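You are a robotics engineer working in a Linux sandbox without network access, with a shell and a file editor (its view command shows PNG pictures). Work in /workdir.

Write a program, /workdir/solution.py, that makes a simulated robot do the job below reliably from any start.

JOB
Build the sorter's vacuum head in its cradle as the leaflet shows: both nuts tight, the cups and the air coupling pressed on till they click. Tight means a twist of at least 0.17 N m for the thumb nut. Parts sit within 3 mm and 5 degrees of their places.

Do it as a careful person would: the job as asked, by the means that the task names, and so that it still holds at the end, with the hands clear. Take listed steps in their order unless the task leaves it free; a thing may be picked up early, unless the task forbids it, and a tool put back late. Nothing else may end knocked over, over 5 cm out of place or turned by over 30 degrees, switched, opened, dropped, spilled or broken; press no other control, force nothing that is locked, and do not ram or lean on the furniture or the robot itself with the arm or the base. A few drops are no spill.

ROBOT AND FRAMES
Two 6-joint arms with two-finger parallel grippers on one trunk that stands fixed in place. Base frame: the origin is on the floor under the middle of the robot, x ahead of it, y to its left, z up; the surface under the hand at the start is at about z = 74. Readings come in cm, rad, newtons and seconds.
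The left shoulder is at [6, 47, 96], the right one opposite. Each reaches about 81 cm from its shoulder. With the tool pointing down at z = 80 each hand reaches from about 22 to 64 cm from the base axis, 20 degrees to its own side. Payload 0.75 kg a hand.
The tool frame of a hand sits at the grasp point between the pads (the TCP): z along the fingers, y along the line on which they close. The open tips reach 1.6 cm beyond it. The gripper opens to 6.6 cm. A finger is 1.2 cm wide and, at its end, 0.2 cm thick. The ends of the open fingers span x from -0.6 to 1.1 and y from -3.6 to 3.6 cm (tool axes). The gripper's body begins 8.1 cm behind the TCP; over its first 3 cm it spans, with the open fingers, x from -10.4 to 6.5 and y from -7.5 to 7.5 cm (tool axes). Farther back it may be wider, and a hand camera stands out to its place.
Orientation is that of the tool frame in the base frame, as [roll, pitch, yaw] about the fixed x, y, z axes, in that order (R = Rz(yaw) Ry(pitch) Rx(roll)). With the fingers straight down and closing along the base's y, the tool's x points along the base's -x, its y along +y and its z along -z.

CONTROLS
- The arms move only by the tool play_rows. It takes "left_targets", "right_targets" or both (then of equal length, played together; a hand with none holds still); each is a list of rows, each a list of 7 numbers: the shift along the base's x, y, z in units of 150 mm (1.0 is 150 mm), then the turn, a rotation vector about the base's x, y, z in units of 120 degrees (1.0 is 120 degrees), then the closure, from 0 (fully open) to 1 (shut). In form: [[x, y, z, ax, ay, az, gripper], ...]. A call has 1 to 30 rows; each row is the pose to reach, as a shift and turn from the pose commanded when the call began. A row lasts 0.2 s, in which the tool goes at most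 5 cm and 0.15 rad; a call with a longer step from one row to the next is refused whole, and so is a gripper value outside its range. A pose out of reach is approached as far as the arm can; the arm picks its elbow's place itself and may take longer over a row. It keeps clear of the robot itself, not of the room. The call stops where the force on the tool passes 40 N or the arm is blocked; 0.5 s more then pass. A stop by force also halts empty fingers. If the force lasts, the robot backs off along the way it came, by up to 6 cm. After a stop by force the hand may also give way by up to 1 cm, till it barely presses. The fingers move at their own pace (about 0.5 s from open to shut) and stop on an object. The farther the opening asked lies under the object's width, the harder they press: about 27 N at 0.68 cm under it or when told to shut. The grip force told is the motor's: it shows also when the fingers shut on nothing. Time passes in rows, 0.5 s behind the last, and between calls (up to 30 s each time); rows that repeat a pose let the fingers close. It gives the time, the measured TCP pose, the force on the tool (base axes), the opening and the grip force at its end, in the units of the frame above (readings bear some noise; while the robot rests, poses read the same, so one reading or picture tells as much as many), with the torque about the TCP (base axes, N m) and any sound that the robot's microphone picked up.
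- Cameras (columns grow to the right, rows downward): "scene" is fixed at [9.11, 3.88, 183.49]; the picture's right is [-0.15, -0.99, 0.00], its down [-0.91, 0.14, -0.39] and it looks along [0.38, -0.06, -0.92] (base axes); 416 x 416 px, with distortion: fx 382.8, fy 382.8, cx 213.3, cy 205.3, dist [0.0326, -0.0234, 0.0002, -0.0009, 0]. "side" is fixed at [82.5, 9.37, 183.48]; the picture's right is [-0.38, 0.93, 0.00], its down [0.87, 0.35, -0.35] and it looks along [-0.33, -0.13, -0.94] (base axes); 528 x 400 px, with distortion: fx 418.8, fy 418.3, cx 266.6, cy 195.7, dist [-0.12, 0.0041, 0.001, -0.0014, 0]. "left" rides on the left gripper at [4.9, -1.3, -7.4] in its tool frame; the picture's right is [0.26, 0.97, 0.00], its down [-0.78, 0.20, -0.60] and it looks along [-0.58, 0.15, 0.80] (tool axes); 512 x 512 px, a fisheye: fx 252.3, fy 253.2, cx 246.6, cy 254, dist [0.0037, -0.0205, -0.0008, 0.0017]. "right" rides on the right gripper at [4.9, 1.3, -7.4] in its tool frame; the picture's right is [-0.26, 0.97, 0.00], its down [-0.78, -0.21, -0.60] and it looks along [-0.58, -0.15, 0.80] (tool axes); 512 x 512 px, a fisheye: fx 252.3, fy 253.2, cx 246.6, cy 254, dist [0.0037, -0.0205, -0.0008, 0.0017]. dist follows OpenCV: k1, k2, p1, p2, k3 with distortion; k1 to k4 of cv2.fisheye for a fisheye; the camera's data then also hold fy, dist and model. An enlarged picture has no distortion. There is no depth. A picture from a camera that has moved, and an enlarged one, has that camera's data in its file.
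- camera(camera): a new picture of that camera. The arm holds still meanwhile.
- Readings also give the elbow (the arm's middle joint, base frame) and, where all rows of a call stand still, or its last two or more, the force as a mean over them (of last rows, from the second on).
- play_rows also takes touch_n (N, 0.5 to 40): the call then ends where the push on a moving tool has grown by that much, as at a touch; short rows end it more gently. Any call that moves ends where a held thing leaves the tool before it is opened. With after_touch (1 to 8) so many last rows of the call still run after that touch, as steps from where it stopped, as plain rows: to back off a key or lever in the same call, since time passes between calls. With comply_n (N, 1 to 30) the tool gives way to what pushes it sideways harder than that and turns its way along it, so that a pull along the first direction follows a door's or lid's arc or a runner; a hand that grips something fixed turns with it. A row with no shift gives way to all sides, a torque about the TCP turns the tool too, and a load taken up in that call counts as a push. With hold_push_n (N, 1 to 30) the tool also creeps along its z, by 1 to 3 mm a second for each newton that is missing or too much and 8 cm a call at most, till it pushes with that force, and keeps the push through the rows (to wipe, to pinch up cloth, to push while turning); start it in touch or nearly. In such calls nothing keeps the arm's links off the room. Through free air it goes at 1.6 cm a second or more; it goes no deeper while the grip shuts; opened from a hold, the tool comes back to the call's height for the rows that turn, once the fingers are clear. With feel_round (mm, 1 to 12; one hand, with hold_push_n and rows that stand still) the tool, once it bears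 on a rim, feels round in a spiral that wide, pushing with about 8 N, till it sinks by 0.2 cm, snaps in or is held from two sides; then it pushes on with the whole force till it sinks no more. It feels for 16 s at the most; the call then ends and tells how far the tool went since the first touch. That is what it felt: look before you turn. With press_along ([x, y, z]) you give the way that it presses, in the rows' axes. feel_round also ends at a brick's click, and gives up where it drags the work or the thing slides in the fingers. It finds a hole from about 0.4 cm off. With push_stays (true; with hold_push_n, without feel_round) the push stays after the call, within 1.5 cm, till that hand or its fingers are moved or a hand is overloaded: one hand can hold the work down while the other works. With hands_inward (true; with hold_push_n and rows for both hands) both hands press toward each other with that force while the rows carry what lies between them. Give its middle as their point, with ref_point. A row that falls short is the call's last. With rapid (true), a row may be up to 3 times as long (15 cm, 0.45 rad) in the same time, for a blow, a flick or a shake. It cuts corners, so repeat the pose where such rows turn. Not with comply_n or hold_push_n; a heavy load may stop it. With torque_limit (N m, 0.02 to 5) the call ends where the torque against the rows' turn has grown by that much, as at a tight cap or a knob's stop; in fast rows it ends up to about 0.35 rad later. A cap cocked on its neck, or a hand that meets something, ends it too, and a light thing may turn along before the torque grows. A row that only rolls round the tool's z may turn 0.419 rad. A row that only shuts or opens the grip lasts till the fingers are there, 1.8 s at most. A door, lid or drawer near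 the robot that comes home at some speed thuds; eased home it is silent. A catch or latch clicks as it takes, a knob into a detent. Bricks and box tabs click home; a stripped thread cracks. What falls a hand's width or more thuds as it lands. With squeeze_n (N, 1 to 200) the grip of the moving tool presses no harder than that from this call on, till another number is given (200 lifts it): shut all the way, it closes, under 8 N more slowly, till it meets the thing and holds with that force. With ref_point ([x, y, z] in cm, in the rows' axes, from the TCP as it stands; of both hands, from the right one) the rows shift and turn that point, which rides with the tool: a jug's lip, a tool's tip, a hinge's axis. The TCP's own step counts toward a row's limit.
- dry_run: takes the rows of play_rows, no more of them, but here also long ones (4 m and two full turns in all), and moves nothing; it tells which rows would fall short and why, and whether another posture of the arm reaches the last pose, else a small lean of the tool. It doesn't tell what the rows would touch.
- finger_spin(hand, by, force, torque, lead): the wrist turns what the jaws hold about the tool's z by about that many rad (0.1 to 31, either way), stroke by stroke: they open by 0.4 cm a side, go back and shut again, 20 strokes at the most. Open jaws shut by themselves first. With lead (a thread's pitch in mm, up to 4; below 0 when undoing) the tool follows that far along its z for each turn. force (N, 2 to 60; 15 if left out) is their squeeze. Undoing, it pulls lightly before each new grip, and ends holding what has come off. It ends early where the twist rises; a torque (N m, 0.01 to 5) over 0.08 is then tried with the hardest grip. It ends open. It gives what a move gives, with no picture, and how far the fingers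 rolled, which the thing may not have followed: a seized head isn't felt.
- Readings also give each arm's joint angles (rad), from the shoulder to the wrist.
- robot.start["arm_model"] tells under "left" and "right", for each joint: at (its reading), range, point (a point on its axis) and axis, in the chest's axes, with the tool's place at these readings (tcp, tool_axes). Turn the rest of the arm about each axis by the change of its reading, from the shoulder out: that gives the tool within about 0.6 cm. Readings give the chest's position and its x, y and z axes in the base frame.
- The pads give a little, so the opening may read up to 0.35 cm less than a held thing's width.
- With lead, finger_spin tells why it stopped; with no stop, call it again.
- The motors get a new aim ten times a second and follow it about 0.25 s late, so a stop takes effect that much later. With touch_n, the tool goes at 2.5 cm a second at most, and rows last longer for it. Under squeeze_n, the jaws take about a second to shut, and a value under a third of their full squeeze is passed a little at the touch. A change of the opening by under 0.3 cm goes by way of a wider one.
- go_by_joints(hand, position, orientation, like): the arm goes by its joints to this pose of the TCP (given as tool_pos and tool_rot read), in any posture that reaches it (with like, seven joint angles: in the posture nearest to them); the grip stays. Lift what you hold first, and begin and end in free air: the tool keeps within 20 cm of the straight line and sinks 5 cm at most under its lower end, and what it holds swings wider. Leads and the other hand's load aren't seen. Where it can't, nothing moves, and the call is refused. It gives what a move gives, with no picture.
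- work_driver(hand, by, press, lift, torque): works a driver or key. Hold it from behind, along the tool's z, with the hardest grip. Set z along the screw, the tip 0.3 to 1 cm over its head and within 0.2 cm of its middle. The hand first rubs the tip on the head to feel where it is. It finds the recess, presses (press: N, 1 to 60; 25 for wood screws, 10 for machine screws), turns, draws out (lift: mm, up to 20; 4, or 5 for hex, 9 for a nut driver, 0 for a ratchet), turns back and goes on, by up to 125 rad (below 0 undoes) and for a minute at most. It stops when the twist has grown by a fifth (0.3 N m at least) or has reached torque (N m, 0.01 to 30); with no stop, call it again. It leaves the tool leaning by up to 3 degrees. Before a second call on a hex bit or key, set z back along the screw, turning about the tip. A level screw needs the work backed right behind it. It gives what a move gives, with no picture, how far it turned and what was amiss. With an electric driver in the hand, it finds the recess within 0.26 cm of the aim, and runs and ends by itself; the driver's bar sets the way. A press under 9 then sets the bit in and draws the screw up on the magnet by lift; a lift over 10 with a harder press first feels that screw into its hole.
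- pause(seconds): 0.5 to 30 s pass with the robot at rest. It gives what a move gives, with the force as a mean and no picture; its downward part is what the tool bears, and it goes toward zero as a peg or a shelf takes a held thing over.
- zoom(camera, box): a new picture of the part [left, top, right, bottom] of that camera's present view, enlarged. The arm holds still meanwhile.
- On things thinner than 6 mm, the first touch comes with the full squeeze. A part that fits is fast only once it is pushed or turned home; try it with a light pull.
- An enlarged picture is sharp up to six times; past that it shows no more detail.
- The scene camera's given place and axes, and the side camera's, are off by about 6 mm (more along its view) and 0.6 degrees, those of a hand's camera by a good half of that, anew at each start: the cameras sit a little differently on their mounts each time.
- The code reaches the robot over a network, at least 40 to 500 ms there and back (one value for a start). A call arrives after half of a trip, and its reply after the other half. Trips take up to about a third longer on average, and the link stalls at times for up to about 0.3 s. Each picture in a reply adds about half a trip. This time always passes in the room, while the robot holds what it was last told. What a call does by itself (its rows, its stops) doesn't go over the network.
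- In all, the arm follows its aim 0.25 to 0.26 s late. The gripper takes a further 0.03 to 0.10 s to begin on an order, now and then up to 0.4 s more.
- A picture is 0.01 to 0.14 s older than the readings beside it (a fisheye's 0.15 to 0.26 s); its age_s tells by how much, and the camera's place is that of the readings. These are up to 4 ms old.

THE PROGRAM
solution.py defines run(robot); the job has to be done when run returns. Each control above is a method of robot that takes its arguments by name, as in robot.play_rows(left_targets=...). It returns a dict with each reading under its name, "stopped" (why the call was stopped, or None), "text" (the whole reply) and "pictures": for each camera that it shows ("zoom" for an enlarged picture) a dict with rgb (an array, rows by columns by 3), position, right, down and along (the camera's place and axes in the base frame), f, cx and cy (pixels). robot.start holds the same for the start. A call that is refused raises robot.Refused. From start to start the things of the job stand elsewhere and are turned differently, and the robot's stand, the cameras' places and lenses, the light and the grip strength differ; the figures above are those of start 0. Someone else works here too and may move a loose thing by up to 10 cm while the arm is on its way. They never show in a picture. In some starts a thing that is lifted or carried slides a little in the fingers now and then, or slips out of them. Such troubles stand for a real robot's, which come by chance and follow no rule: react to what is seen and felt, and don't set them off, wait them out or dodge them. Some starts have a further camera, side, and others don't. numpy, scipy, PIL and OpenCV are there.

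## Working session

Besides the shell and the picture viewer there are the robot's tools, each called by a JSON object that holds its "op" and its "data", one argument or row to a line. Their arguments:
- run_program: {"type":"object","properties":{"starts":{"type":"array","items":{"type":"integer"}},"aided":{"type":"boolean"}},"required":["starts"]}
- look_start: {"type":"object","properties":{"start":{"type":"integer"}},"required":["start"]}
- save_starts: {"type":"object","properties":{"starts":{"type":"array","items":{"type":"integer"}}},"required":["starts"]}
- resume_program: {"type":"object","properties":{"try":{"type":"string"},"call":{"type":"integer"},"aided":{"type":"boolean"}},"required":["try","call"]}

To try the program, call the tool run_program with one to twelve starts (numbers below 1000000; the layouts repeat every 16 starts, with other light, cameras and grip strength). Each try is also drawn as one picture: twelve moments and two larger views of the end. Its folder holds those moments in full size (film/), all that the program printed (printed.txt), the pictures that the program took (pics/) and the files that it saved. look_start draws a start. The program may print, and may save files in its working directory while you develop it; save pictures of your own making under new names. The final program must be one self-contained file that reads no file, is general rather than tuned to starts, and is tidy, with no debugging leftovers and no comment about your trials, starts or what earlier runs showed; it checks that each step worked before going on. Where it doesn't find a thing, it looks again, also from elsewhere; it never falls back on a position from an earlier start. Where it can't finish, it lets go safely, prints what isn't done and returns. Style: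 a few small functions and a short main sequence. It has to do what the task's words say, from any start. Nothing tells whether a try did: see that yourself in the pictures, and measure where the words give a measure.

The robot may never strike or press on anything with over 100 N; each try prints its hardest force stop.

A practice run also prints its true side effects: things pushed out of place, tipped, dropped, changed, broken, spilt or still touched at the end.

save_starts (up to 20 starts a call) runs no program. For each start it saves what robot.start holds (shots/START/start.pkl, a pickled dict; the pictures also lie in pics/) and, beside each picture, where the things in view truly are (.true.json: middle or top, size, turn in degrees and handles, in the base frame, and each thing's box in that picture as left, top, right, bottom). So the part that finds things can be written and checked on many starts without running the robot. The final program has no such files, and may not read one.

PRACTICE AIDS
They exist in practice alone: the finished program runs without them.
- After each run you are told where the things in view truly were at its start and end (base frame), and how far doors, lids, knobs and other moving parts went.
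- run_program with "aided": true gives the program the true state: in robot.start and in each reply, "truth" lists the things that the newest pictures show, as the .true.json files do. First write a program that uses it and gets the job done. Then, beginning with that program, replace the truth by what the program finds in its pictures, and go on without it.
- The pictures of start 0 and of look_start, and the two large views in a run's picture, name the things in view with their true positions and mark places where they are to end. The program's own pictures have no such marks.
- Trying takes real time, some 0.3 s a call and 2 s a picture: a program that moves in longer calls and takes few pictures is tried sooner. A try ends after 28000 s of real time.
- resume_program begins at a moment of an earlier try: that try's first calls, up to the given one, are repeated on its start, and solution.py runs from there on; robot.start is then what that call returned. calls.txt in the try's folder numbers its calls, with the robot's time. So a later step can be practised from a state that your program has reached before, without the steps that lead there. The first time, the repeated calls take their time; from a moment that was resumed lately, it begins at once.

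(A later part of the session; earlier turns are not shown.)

{"op": "run_program", "data": {
  "starts": [0,1,2,3,4,5,6,7,8,63]
}}

```text
start 0: the program ran to its end; ended at 400 s after 215 calls; force stops 0; side effects: none; picture: runs/051_start0/film.png
truly, at the start (base frame, cm): manifold block middle [41.1, 28.8, 76.4], turned -159.0 degrees; brass stem middle [63.0, -23.0, 77.3], turned -90.0 degrees; brass stem middle [63.0, -27.5, 77.3], turned -90.0 degrees; brass stem middle [63.0, -32.0, 77.3], turned -90.0 degrees; brass stem middle [63.0, -36.5, 77.3], turned -90.0 degrees; keeper plate middle [63.0, 33.0, 75.8], turned -90.0 degrees; suction cup middle [48.9, -31.8, 75.3], turned -180.0 degrees; suction cup middle [42.6, -8.8, 75.3], turned -57.0 degrees; suction cup middle [68.4, -46.1, 75.3], turned 12.0 degrees; suction cup middle [57.4, -23.7, 75.3], turned 107.0 degrees; thumb nut middle [72.1, -34.2, 75.1], turned 6.0 degrees; thumb nut middle [50.8, 10.0, 75.1], turned 170.0 degrees; air coupling middle [43.0, -30.0, 76.1], turned 42.0 degrees
truly, at the end (base frame, cm): manifold block middle [59.0, -0.1, 77.6], turned -90.0 degrees; brass stem middle [57.0, 2.2, 78.9], turned -35.0 degrees; brass stem middle [63.0, -27.5, 77.3], turned -90.0 degrees; brass stem middle [63.0, -32.0, 77.3], turned -90.0 degrees; brass stem middle [56.9, -7.0, 78.9], turned -56.0 degrees; keeper plate middle [63.0, 33.0, 75.8], turned -90.0 degrees; suction cup middle [48.9, -31.8, 75.3], turned -180.0 degrees; suction cup middle [57.0, 2.2, 81.9], turned -34.0 degrees; suction cup middle [56.9, -7.0, 81.9], turned 52.0 degrees; suction cup middle [57.4, -23.7, 75.3], turned 107.0 degrees; thumb nut middle [72.1, -34.2, 75.1], turned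 6.0 degrees; thumb nut middle [50.8, 10.0, 75.1], turned 170.0 degrees; air coupling middle [61.4, -0.1, 78.8], turned -175.0 degrees
[211 t=385] The vacuum head is built.

start 1: the program ran to its end; ended at 660 s after 302 calls; force stops 0; side effects: none; picture: runs/051_start1/film.png
truly, at the start (base frame, cm): manifold block middle [38.5, 10.1, 76.4], turned -155.0 degrees; brass stem middle [63.0, -23.0, 77.3], turned -90.0 degrees; brass stem middle [63.0, -27.5, 77.3], turned -90.0 degrees; brass stem middle [63.0, -32.0, 77.3], turned -90.0 degrees; brass stem middle [63.0, -36.5, 77.3], turned -90.0 degrees; keeper plate middle [63.0, 33.0, 75.8], turned -90.0 degrees; suction cup middle [67.9, -15.8, 75.3], turned -117.0 degrees; suction cup middle [48.8, -10.1, 75.3], turned -94.0 degrees; suction cup middle [60.0, -47.9, 75.3], turned -33.0 degrees; suction cup middle [72.5, -28.1, 75.3], turned -12.0 degrees; thumb nut middle [41.8, -21.5, 75.1], turned -39.0 degrees; thumb nut middle [42.4, -10.4, 75.1], turned -20.0 degrees; air coupling middle [31.7, -29.0, 76.1], turned 118.0 degrees
truly, at the end (base frame, cm): manifold block middle [58.9, -0.1, 77.6], turned -90.0 degrees; brass stem middle [63.0, -23.0, 77.3], turned -90.0 degrees; brass stem middle [63.0, -27.5, 77.3], turned -90.0 degrees; brass stem middle [56.9, -7.0, 78.9], turned -71.0 degrees; brass stem middle [56.9, 2.2, 78.9], turned -125.0 degrees; keeper plate middle [63.0, 33.0, 75.8], turned -90.0 degrees; suction cup middle [67.9, -15.8, 75.3], turned -117.0 degrees; suction cup middle [56.9, 2.2, 81.9], turned -96.0 degrees; suction cup middle [56.9, -7.0, 81.9], turned -18.0 degrees; suction cup middle [72.5, -28.1, 75.3], turned -12.0 degrees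; thumb nut middle [41.8, -21.5, 75.1], turned -39.0 degrees; thumb nut middle [42.4, -10.4, 75.1], turned -20.0 degrees; air coupling middle [61.3, -0.1, 78.8], turned -62.0 degrees
[163 t=364] the cup has turned in the fingers; trying again
[243 t=536] the cup has turned in the fingers; trying again
[299 t=644] The vacuum head is built.

start 2: the program ran to its end; ended at 374 s after 209 calls; force stops 0; side effects: none; picture: runs/051_start2/film.png
truly, at the start (base frame, cm): manifold block middle [47.0, 9.8, 76.4], turned -110.0 degrees; brass stem middle [63.0, -23.0, 77.3], turned -90.0 degrees; brass stem middle [63.0, -27.5, 77.3], turned -90.0 degrees; brass stem middle [63.0, -32.0, 77.3], turned -90.0 degrees; brass stem middle [63.0, -36.5, 77.3], turned -90.0 degrees; keeper plate middle [63.0, 33.0, 75.8], turned -90.0 degrees; suction cup middle [38.0, -9.0, 75.3], turned -85.0 degrees; suction cup middle [44.8, -44.4, 75.3], turned -17.0 degrees; suction cup middle [38.9, -26.4, 75.3], turned 99.0 degrees; suction cup middle [42.4, -18.0, 75.3], turned 173.0 degrees; thumb nut middle [55.3, -45.4, 75.1], turned 47.0 degrees; thumb nut middle [56.3, -19.9, 75.1], turned -180.0 degrees; air coupling middle [56.2, -25.2, 76.1], turned 108.0 degrees
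truly, at the end (base frame, cm): manifold block middle [59.0, 0.0, 77.6], turned -90.0 degrees; brass stem middle [57.0, 2.3, 78.9], turned -36.0 degrees; brass stem middle [63.0, -27.5, 77.3], turned -90.0 degrees; brass stem middle [63.0, -32.0, 77.3], turned -90.0 degrees; brass stem middle [57.0, -6.9, 78.9], turned -76.0 degrees; keeper plate middle [63.0, 33.0, 75.8], turned -90.0 degrees; suction cup middle [57.0, 2.3, 81.9], turned -66.0 degrees; suction cup middle [44.8, -44.4, 75.3], turned -17.0 degrees; suction cup middle [38.9, -26.4, 75.3], turned 99.0 degrees; suction cup middle [57.0, -6.9, 81.9], turned -154.0 degrees; thumb nut middle [55.3, -45.4, 75.1], turned 47.0 degrees; thumb nut middle [56.3, -19.9, 75.1], turned -180.0 degrees; air coupling middle [61.4, 0.0, 78.8], turned -141.0 degrees
[205 t=359] The vacuum head is built.

start 3: the program ran to its end; ended at 362 s after 205 calls; force stops 0; side effects: none; picture: runs/051_start3/film.png
truly, at the start (base frame, cm): manifold block middle [42.4, 31.0, 76.4], turned -66.0 degrees; brass stem middle [63.0, -23.0, 77.3], turned -90.0 degrees; brass stem middle [63.0, -27.5, 77.3], turned -90.0 degrees; brass stem middle [63.0, -32.0, 77.3], turned -90.0 degrees; brass stem middle [63.0, -36.5, 77.3], turned -90.0 degrees; keeper plate middle [63.0, 33.0, 75.8], turned -90.0 degrees; suction cup middle [42.4, -5.2, 75.3], turned 123.0 degrees; suction cup middle [69.0, -16.0, 75.3], turned -117.0 degrees; suction cup middle [51.1, -1.8, 75.3], turned -162.0 degrees; suction cup middle [55.3, -42.3, 75.3], turned 101.0 degrees; thumb nut middle [55.6, -31.5, 75.1], turned -156.0 degrees; thumb nut middle [44.5, -42.0, 75.1], turned -74.0 degrees; air coupling middle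 [63.6, -49.9, 76.1], turned 63.0 degrees
truly, at the end (base frame, cm): manifold block middle [59.1, 0.0, 77.6], turned -90.0 degrees; brass stem middle [57.1, 2.3, 78.9], turned -36.0 degrees; brass stem middle [63.0, -27.5, 77.3], turned -90.0 degrees; brass stem middle [63.0, -32.0, 77.3], turned -90.0 degrees; brass stem middle [57.1, -6.9, 78.9], turned -56.0 degrees; keeper plate middle [63.0, 33.0, 75.8], turned -90.0 degrees; suction cup middle [57.1, 2.3, 81.9], turned 148.0 degrees; suction cup middle [69.0, -16.0, 75.3], turned -117.0 degrees; suction cup middle [51.1, -1.8, 75.3], turned -162.0 degrees; suction cup middle [57.1, -6.9, 81.9], turned 111.0 degrees; thumb nut middle [55.6, -31.5, 75.1], turned -156.0 degrees; thumb nut middle [44.5, -42.0, 75.1], turned -74.0 degrees; air coupling middle [61.5, 0.0, 78.8], turned -174.0 degrees
[201 t=348] The vacuum head is built.

start 4: the program ran to its end; ended at 405 s after 202 calls; force stops 0; side effects: none; picture: runs/051_start4/film.png
truly, at the start (base frame, cm): manifold block middle [44.0, 20.1, 76.4], turned -160.0 degrees; brass stem middle [63.0, -23.0, 77.3], turned -90.0 degrees; brass stem middle [63.0, -27.5, 77.3], turned -90.0 degrees; brass stem middle [63.0, -32.0, 77.3], turned -90.0 degrees; brass stem middle [63.0, -36.5, 77.3], turned -90.0 degrees; keeper plate middle [63.0, 33.0, 75.8], turned -90.0 degrees; suction cup middle [46.5, -1.4, 75.3], turned -42.0 degrees; suction cup middle [51.8, -7.1, 75.3], turned 40.0 degrees; suction cup middle [44.5, -40.3, 75.3], turned 83.0 degrees; suction cup middle [42.0, -12.6, 75.3], turned -170.0 degrees; thumb nut middle [51.8, -35.8, 75.1], turned 129.0 degrees; thumb nut middle [37.7, -28.7, 75.1],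 turned -159.0 degrees; air coupling middle [56.0, -30.8, 76.1], turned 78.0 degrees
truly, at the end (base frame, cm): manifold block middle [58.9, 0.0, 77.6], turned -90.0 degrees; brass stem middle [56.9, 2.4, 78.9], turned -34.0 degrees; brass stem middle [63.0, -27.5, 77.3], turned -90.0 degrees; brass stem middle [63.0, -32.0, 77.3], turned -90.0 degrees; brass stem middle [56.9, -6.9, 78.9], turned -56.0 degrees; keeper plate middle [63.0, 33.0, 75.8], turned -90.0 degrees; suction cup middle [56.9, 2.4, 81.9], turned -31.0 degrees; suction cup middle [51.8, -7.1, 75.3], turned 40.0 degrees; suction cup middle [44.5, -40.3, 75.3], turned 83.0 degrees; suction cup middle [56.9, -6.9, 81.9], turned -138.0 degrees; thumb nut middle [51.8, -35.8, 75.1], turned 129.0 degrees; thumb nut middle [37.7, -28.7, 75.1], turned -159.0 degrees; air coupling middle [61.3, 0.0, 78.8], turned -163.0 degrees
[199 t=390] The vacuum head is built.

start 5: the program ran to its end; ended at 570 s after 335 calls; force stops 0; side effects: none; picture: runs/051_start5/film.png
truly, at the start (base frame, cm): manifold block middle [41.5, 30.0, 76.4], turned 61.0 degrees; brass stem middle [63.0, -23.0, 77.3], turned -90.0 degrees; brass stem middle [63.0, -27.5, 77.3], turned -90.0 degrees; brass stem middle [63.0, -32.0, 77.3], turned -90.0 degrees; brass stem middle [63.0, -36.5, 77.3], turned -90.0 degrees; keeper plate middle [63.0, 33.0, 75.8], turned -90.0 degrees; suction cup middle [48.1, -19.4, 75.3], turned -18.0 degrees; suction cup middle [41.7, -45.2, 75.3], turned -107.0 degrees; suction cup middle [40.8, -10.7, 75.3], turned 96.0 degrees; suction cup middle [49.7, -33.8, 75.3], turned -75.0 degrees; thumb nut middle [46.1, -40.0, 75.1], turned -41.0 degrees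; thumb nut middle [46.1, -13.1, 75.1], turned 159.0 degrees; air coupling middle [55.4, -43.4, 76.1], turned 148.0 degrees
truly, at the end (base frame, cm): manifold block middle [59.1, 0.1, 77.6], turned -90.0 degrees; brass stem middle [57.1, 2.3, 78.9], turned -10.0 degrees; brass stem middle [63.0, -27.5, 77.3], turned -90.0 degrees; brass stem middle [63.0, -32.0, 77.3], turned -90.0 degrees; brass stem middle [57.1, -6.8, 78.9], turned -56.0 degrees; keeper plate middle [63.0, 33.0, 75.8], turned -90.0 degrees; suction cup middle [40.7, -20.2, 75.1], turned -118.0 degrees; suction cup middle [41.7, -45.2, 75.3], turned -107.0 degrees; suction cup middle [57.1, 2.3, 81.9], turned 114.0 degrees; suction cup middle [57.1, -6.8, 81.9], turned -16.0 degrees; thumb nut middle [46.1, -40.0, 75.1], turned -41.0 degrees; thumb nut middle [46.1, -13.1, 75.1], turned 159.0 degrees; air coupling middle [61.5, 0.1, 78.8], turned -83.0 degrees
[59 t=101] the left arm did not get there: stopped in row 3 (left hand): the held thing left the tool; the commanded pose is now the measured one; trying again
[97 t=158] the left arm did not get there: stopped in row 5 (left hand): the held thing left the tool; the commanded pose is now the measured one; trying again
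[275 t=466] the cup is not where it was; trying again
[332 t=557] The vacuum head is built.

start 6: the program ran to its end; ended at 549 s after 288 calls; force stops 0; side effects: none; picture: runs/051_start6/film.png
truly, at the start (base frame, cm): manifold block middle [42.3, 18.1, 76.4], turned 73.0 degrees; brass stem middle [63.0, -23.0, 77.3], turned -90.0 degrees; brass stem middle [63.0, -27.5, 77.3], turned -90.0 degrees; brass stem middle [63.0, -32.0, 77.3], turned -90.0 degrees; brass stem middle [63.0, -36.5, 77.3], turned -90.0 degrees; keeper plate middle [63.0, 33.0, 75.8], turned -90.0 degrees; suction cup middle [50.1, -23.0, 75.3], turned -25.0 degrees; suction cup middle [50.4, -10.0, 75.3], turned -132.0 degrees; suction cup middle [72.6, -27.3, 75.3], turned -110.0 degrees; suction cup middle [33.2, -24.7, 75.3], turned -83.0 degrees; thumb nut middle [69.8, -18.5, 75.1], turned -6.0 degrees; thumb nut middle [54.6, -42.3, 75.1], turned 77.0 degrees; air coupling middle [64.5, -47.0, 74.9], turned -176.0 degrees
truly, at the end (base frame, cm): manifold block middle [59.1, 0.0, 77.6], turned -90.0 degrees; brass stem middle [63.0, -23.0, 77.3], turned -90.0 degrees; brass stem middle [63.0, -27.5, 77.3], turned -90.0 degrees; brass stem middle [57.1, -6.9, 78.9], turned -70.0 degrees; brass stem middle [57.1, 2.3, 78.9], turned -125.0 degrees; keeper plate middle [63.0, 33.0, 75.8], turned -90.0 degrees; suction cup middle [57.1, 2.3, 81.9], turned -120.0 degrees; suction cup middle [57.1, -6.9, 81.9], turned -102.0 degrees; suction cup middle [72.6, -27.3, 75.3], turned -110.0 degrees; suction cup middle [33.2, -24.7, 75.3], turned -83.0 degrees; thumb nut middle [69.8, -18.5, 75.1], turned -6.0 degrees; thumb nut middle [54.6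, -42.3, 75.1], turned 77.0 degrees; air coupling middle [61.5, 0.0, 78.8], turned 28.0 degrees
[199 t=385] the cup has turned in the fingers; trying again
[284 t=533] The vacuum head is built.

start 7: the program ran to its end; ended at 554 s after 287 calls; force stops 0; side effects: none; picture: runs/051_start7/film.png
truly, at the start (base frame, cm): manifold block middle [43.3, 42.9, 76.4], turned -40.0 degrees; brass stem middle [63.0, -23.0, 77.3], turned -90.0 degrees; brass stem middle [63.0, -27.5, 77.3], turned -90.0 degrees; brass stem middle [63.0, -32.0, 77.3], turned -90.0 degrees; brass stem middle [63.0, -36.5, 77.3], turned -90.0 degrees; keeper plate middle [63.0, 33.0, 75.8], turned -90.0 degrees; suction cup middle [54.6, -35.4, 75.3], turned 134.0 degrees; suction cup middle [68.2, -16.5, 75.3], turned -124.0 degrees; suction cup middle [39.1, -40.0, 75.3], turned 170.0 degrees; suction cup middle [52.0, -1.0, 75.3], turned 102.0 degrees; thumb nut middle [50.6, -6.4, 75.1], turned 89.0 degrees; thumb nut middle [49.9, -27.8, 75.1], turned 2.0 degrees; air coupling middle [48.1, -23.1, 76.1], turned 44.0 degrees
truly, at the end (base frame, cm): manifold block middle [59.1, 0.0, 77.6], turned -90.0 degrees; brass stem middle [57.1, 2.3, 78.9], turned -34.0 degrees; brass stem middle [63.0, -27.5, 77.3], turned -90.0 degrees; brass stem middle [63.0, -32.0, 77.3], turned -90.0 degrees; brass stem middle [57.1, -6.9, 78.9], turned -59.0 degrees; keeper plate middle [63.0, 33.0, 75.8], turned -90.0 degrees; suction cup middle [57.1, -6.9, 81.9], turned 165.0 degrees; suction cup middle [57.1, 2.3, 81.9], turned -106.0 degrees; suction cup middle [39.1, -40.0, 75.3], turned 170.0 degrees; suction cup middle [52.0, -1.0, 75.3], turned 102.0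 degrees; thumb nut middle [50.6, -6.4, 75.1], turned 89.0 degrees; thumb nut middle [49.9, -27.8, 75.1], turned 2.0 degrees; air coupling middle [61.5, 0.0, 78.8], turned 174.0 degrees
[190 t=379] the cup has turned in the fingers; trying again
[284 t=539] The vacuum head is built.

start 8: the program ran to its end; ended at 453 s after 204 calls; force stops 0; side effects: none; picture: runs/051_start8/film.png
truly, at the start (base frame, cm): manifold block middle [41.1, 41.1, 76.4], turned -115.0 degrees; brass stem middle [63.0, -23.0, 77.3], turned -90.0 degrees; brass stem middle [63.0, -27.5, 77.3], turned -90.0 degrees; brass stem middle [63.0, -32.0, 77.3], turned -90.0 degrees; brass stem middle [63.0, -36.5, 77.3], turned -90.0 degrees; keeper plate middle [63.0, 33.0, 75.8], turned -90.0 degrees; suction cup middle [70.3, -14.9, 75.3], turned 39.0 degrees; suction cup middle [48.8, -9.3, 75.3], turned 112.0 degrees; suction cup middle [40.3, -10.3, 75.3], turned -46.0 degrees; suction cup middle [43.7, -46.8, 75.3], turned -179.0 degrees; thumb nut middle [46.1, -39.0, 75.1], turned -25.0 degrees; thumb nut middle [67.8, -36.8, 75.1], turned 169.0 degrees; air coupling middle [45.7, -32.9, 76.1], turned -176.0 degrees
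truly, at the end (base frame, cm): manifold block middle [59.0, 0.0, 77.6], turned -90.0 degrees; brass stem middle [57.0, 2.3, 78.9], turned -34.0 degrees; brass stem middle [63.0, -27.5, 77.3], turned -90.0 degrees; brass stem middle [63.0, -32.0, 77.3], turned -90.0 degrees; brass stem middle [57.0, -6.9, 78.9], turned -56.0 degrees; keeper plate middle [63.0, 33.0, 75.8], turned -90.0 degrees; suction cup middle [70.3, -14.9, 75.3], turned 39.0 degrees; suction cup middle [57.0, -6.9, 81.9], turned 113.0 degrees; suction cup middle [57.0, 2.3, 81.9], turned -23.0 degrees; suction cup middle [43.7, -46.8, 75.3], turned -179.0 degrees; thumb nut middle [46.1, -39.0, 75.1], turned -25.0 degrees; thumb nut middle [67.8, -36.8, 75.1], turned 169.0 degrees; air coupling middle [61.4, 0.0, 78.8], turned 74.0 degrees
[200 t=436] The vacuum head is built.

start 63: the program ran to its end; ended at 444 s after 219 calls; force stops 0; side effects: none; picture: runs/051_start63/film.png
truly, at the start (base frame, cm): manifold block middle [37.8, 20.4, 76.4], turned 78.0 degrees; brass stem middle [63.0, -23.0, 77.3], turned -90.0 degrees; brass stem middle [63.0, -27.5, 77.3], turned -90.0 degrees; brass stem middle [63.0, -32.0, 77.3], turned -90.0 degrees; brass stem middle [63.0, -36.5, 77.3], turned -90.0 degrees; keeper plate middle [63.0, 33.0, 75.8], turned -90.0 degrees; suction cup middle [74.3, -36.7, 75.3], turned -5.0 degrees; suction cup middle [48.9, -8.3, 75.3], turned -128.0 degrees; suction cup middle [65.1, -10.8, 75.3], turned -42.0 degrees; suction cup middle [34.8, -18.6, 75.3], turned 26.0 degrees; thumb nut middle [44.8, -41.1, 75.1], turned -114.0 degrees; thumb nut middle [48.9, 8.6, 75.1], turned -87.0 degrees; air coupling middle [48.3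, -30.7, 76.1], turned 37.0 degrees
truly, at the end (base frame, cm): manifold block middle [59.1, 0.0, 77.6], turned -90.0 degrees; brass stem middle [57.1, 2.3, 78.9], turned -33.0 degrees; brass stem middle [63.0, -27.5, 77.3], turned -90.0 degrees; brass stem middle [63.0, -32.0, 77.3], turned -90.0 degrees; brass stem middle [57.1, -6.9, 78.9], turned -57.0 degrees; keeper plate middle [63.0, 33.0, 75.8], turned -90.0 degrees; suction cup middle [74.3, -36.7, 75.3], turned -5.0 degrees; suction cup middle [57.1, 2.3, 81.9], turned -120.0 degrees; suction cup middle [65.1, -10.8, 75.3], turned -42.0 degrees; suction cup middle [57.1, -6.9, 81.9], turned -135.0 degrees; thumb nut middle [44.8, -41.1, 75.1], turned -114.0 degrees; thumb nut middle [48.9, 8.6, 75.1], turned -87.0 degrees; air coupling middle [61.5, 0.0, 78.8], turned -73.0 degrees
[216 t=429] The vacuum head is built.
```

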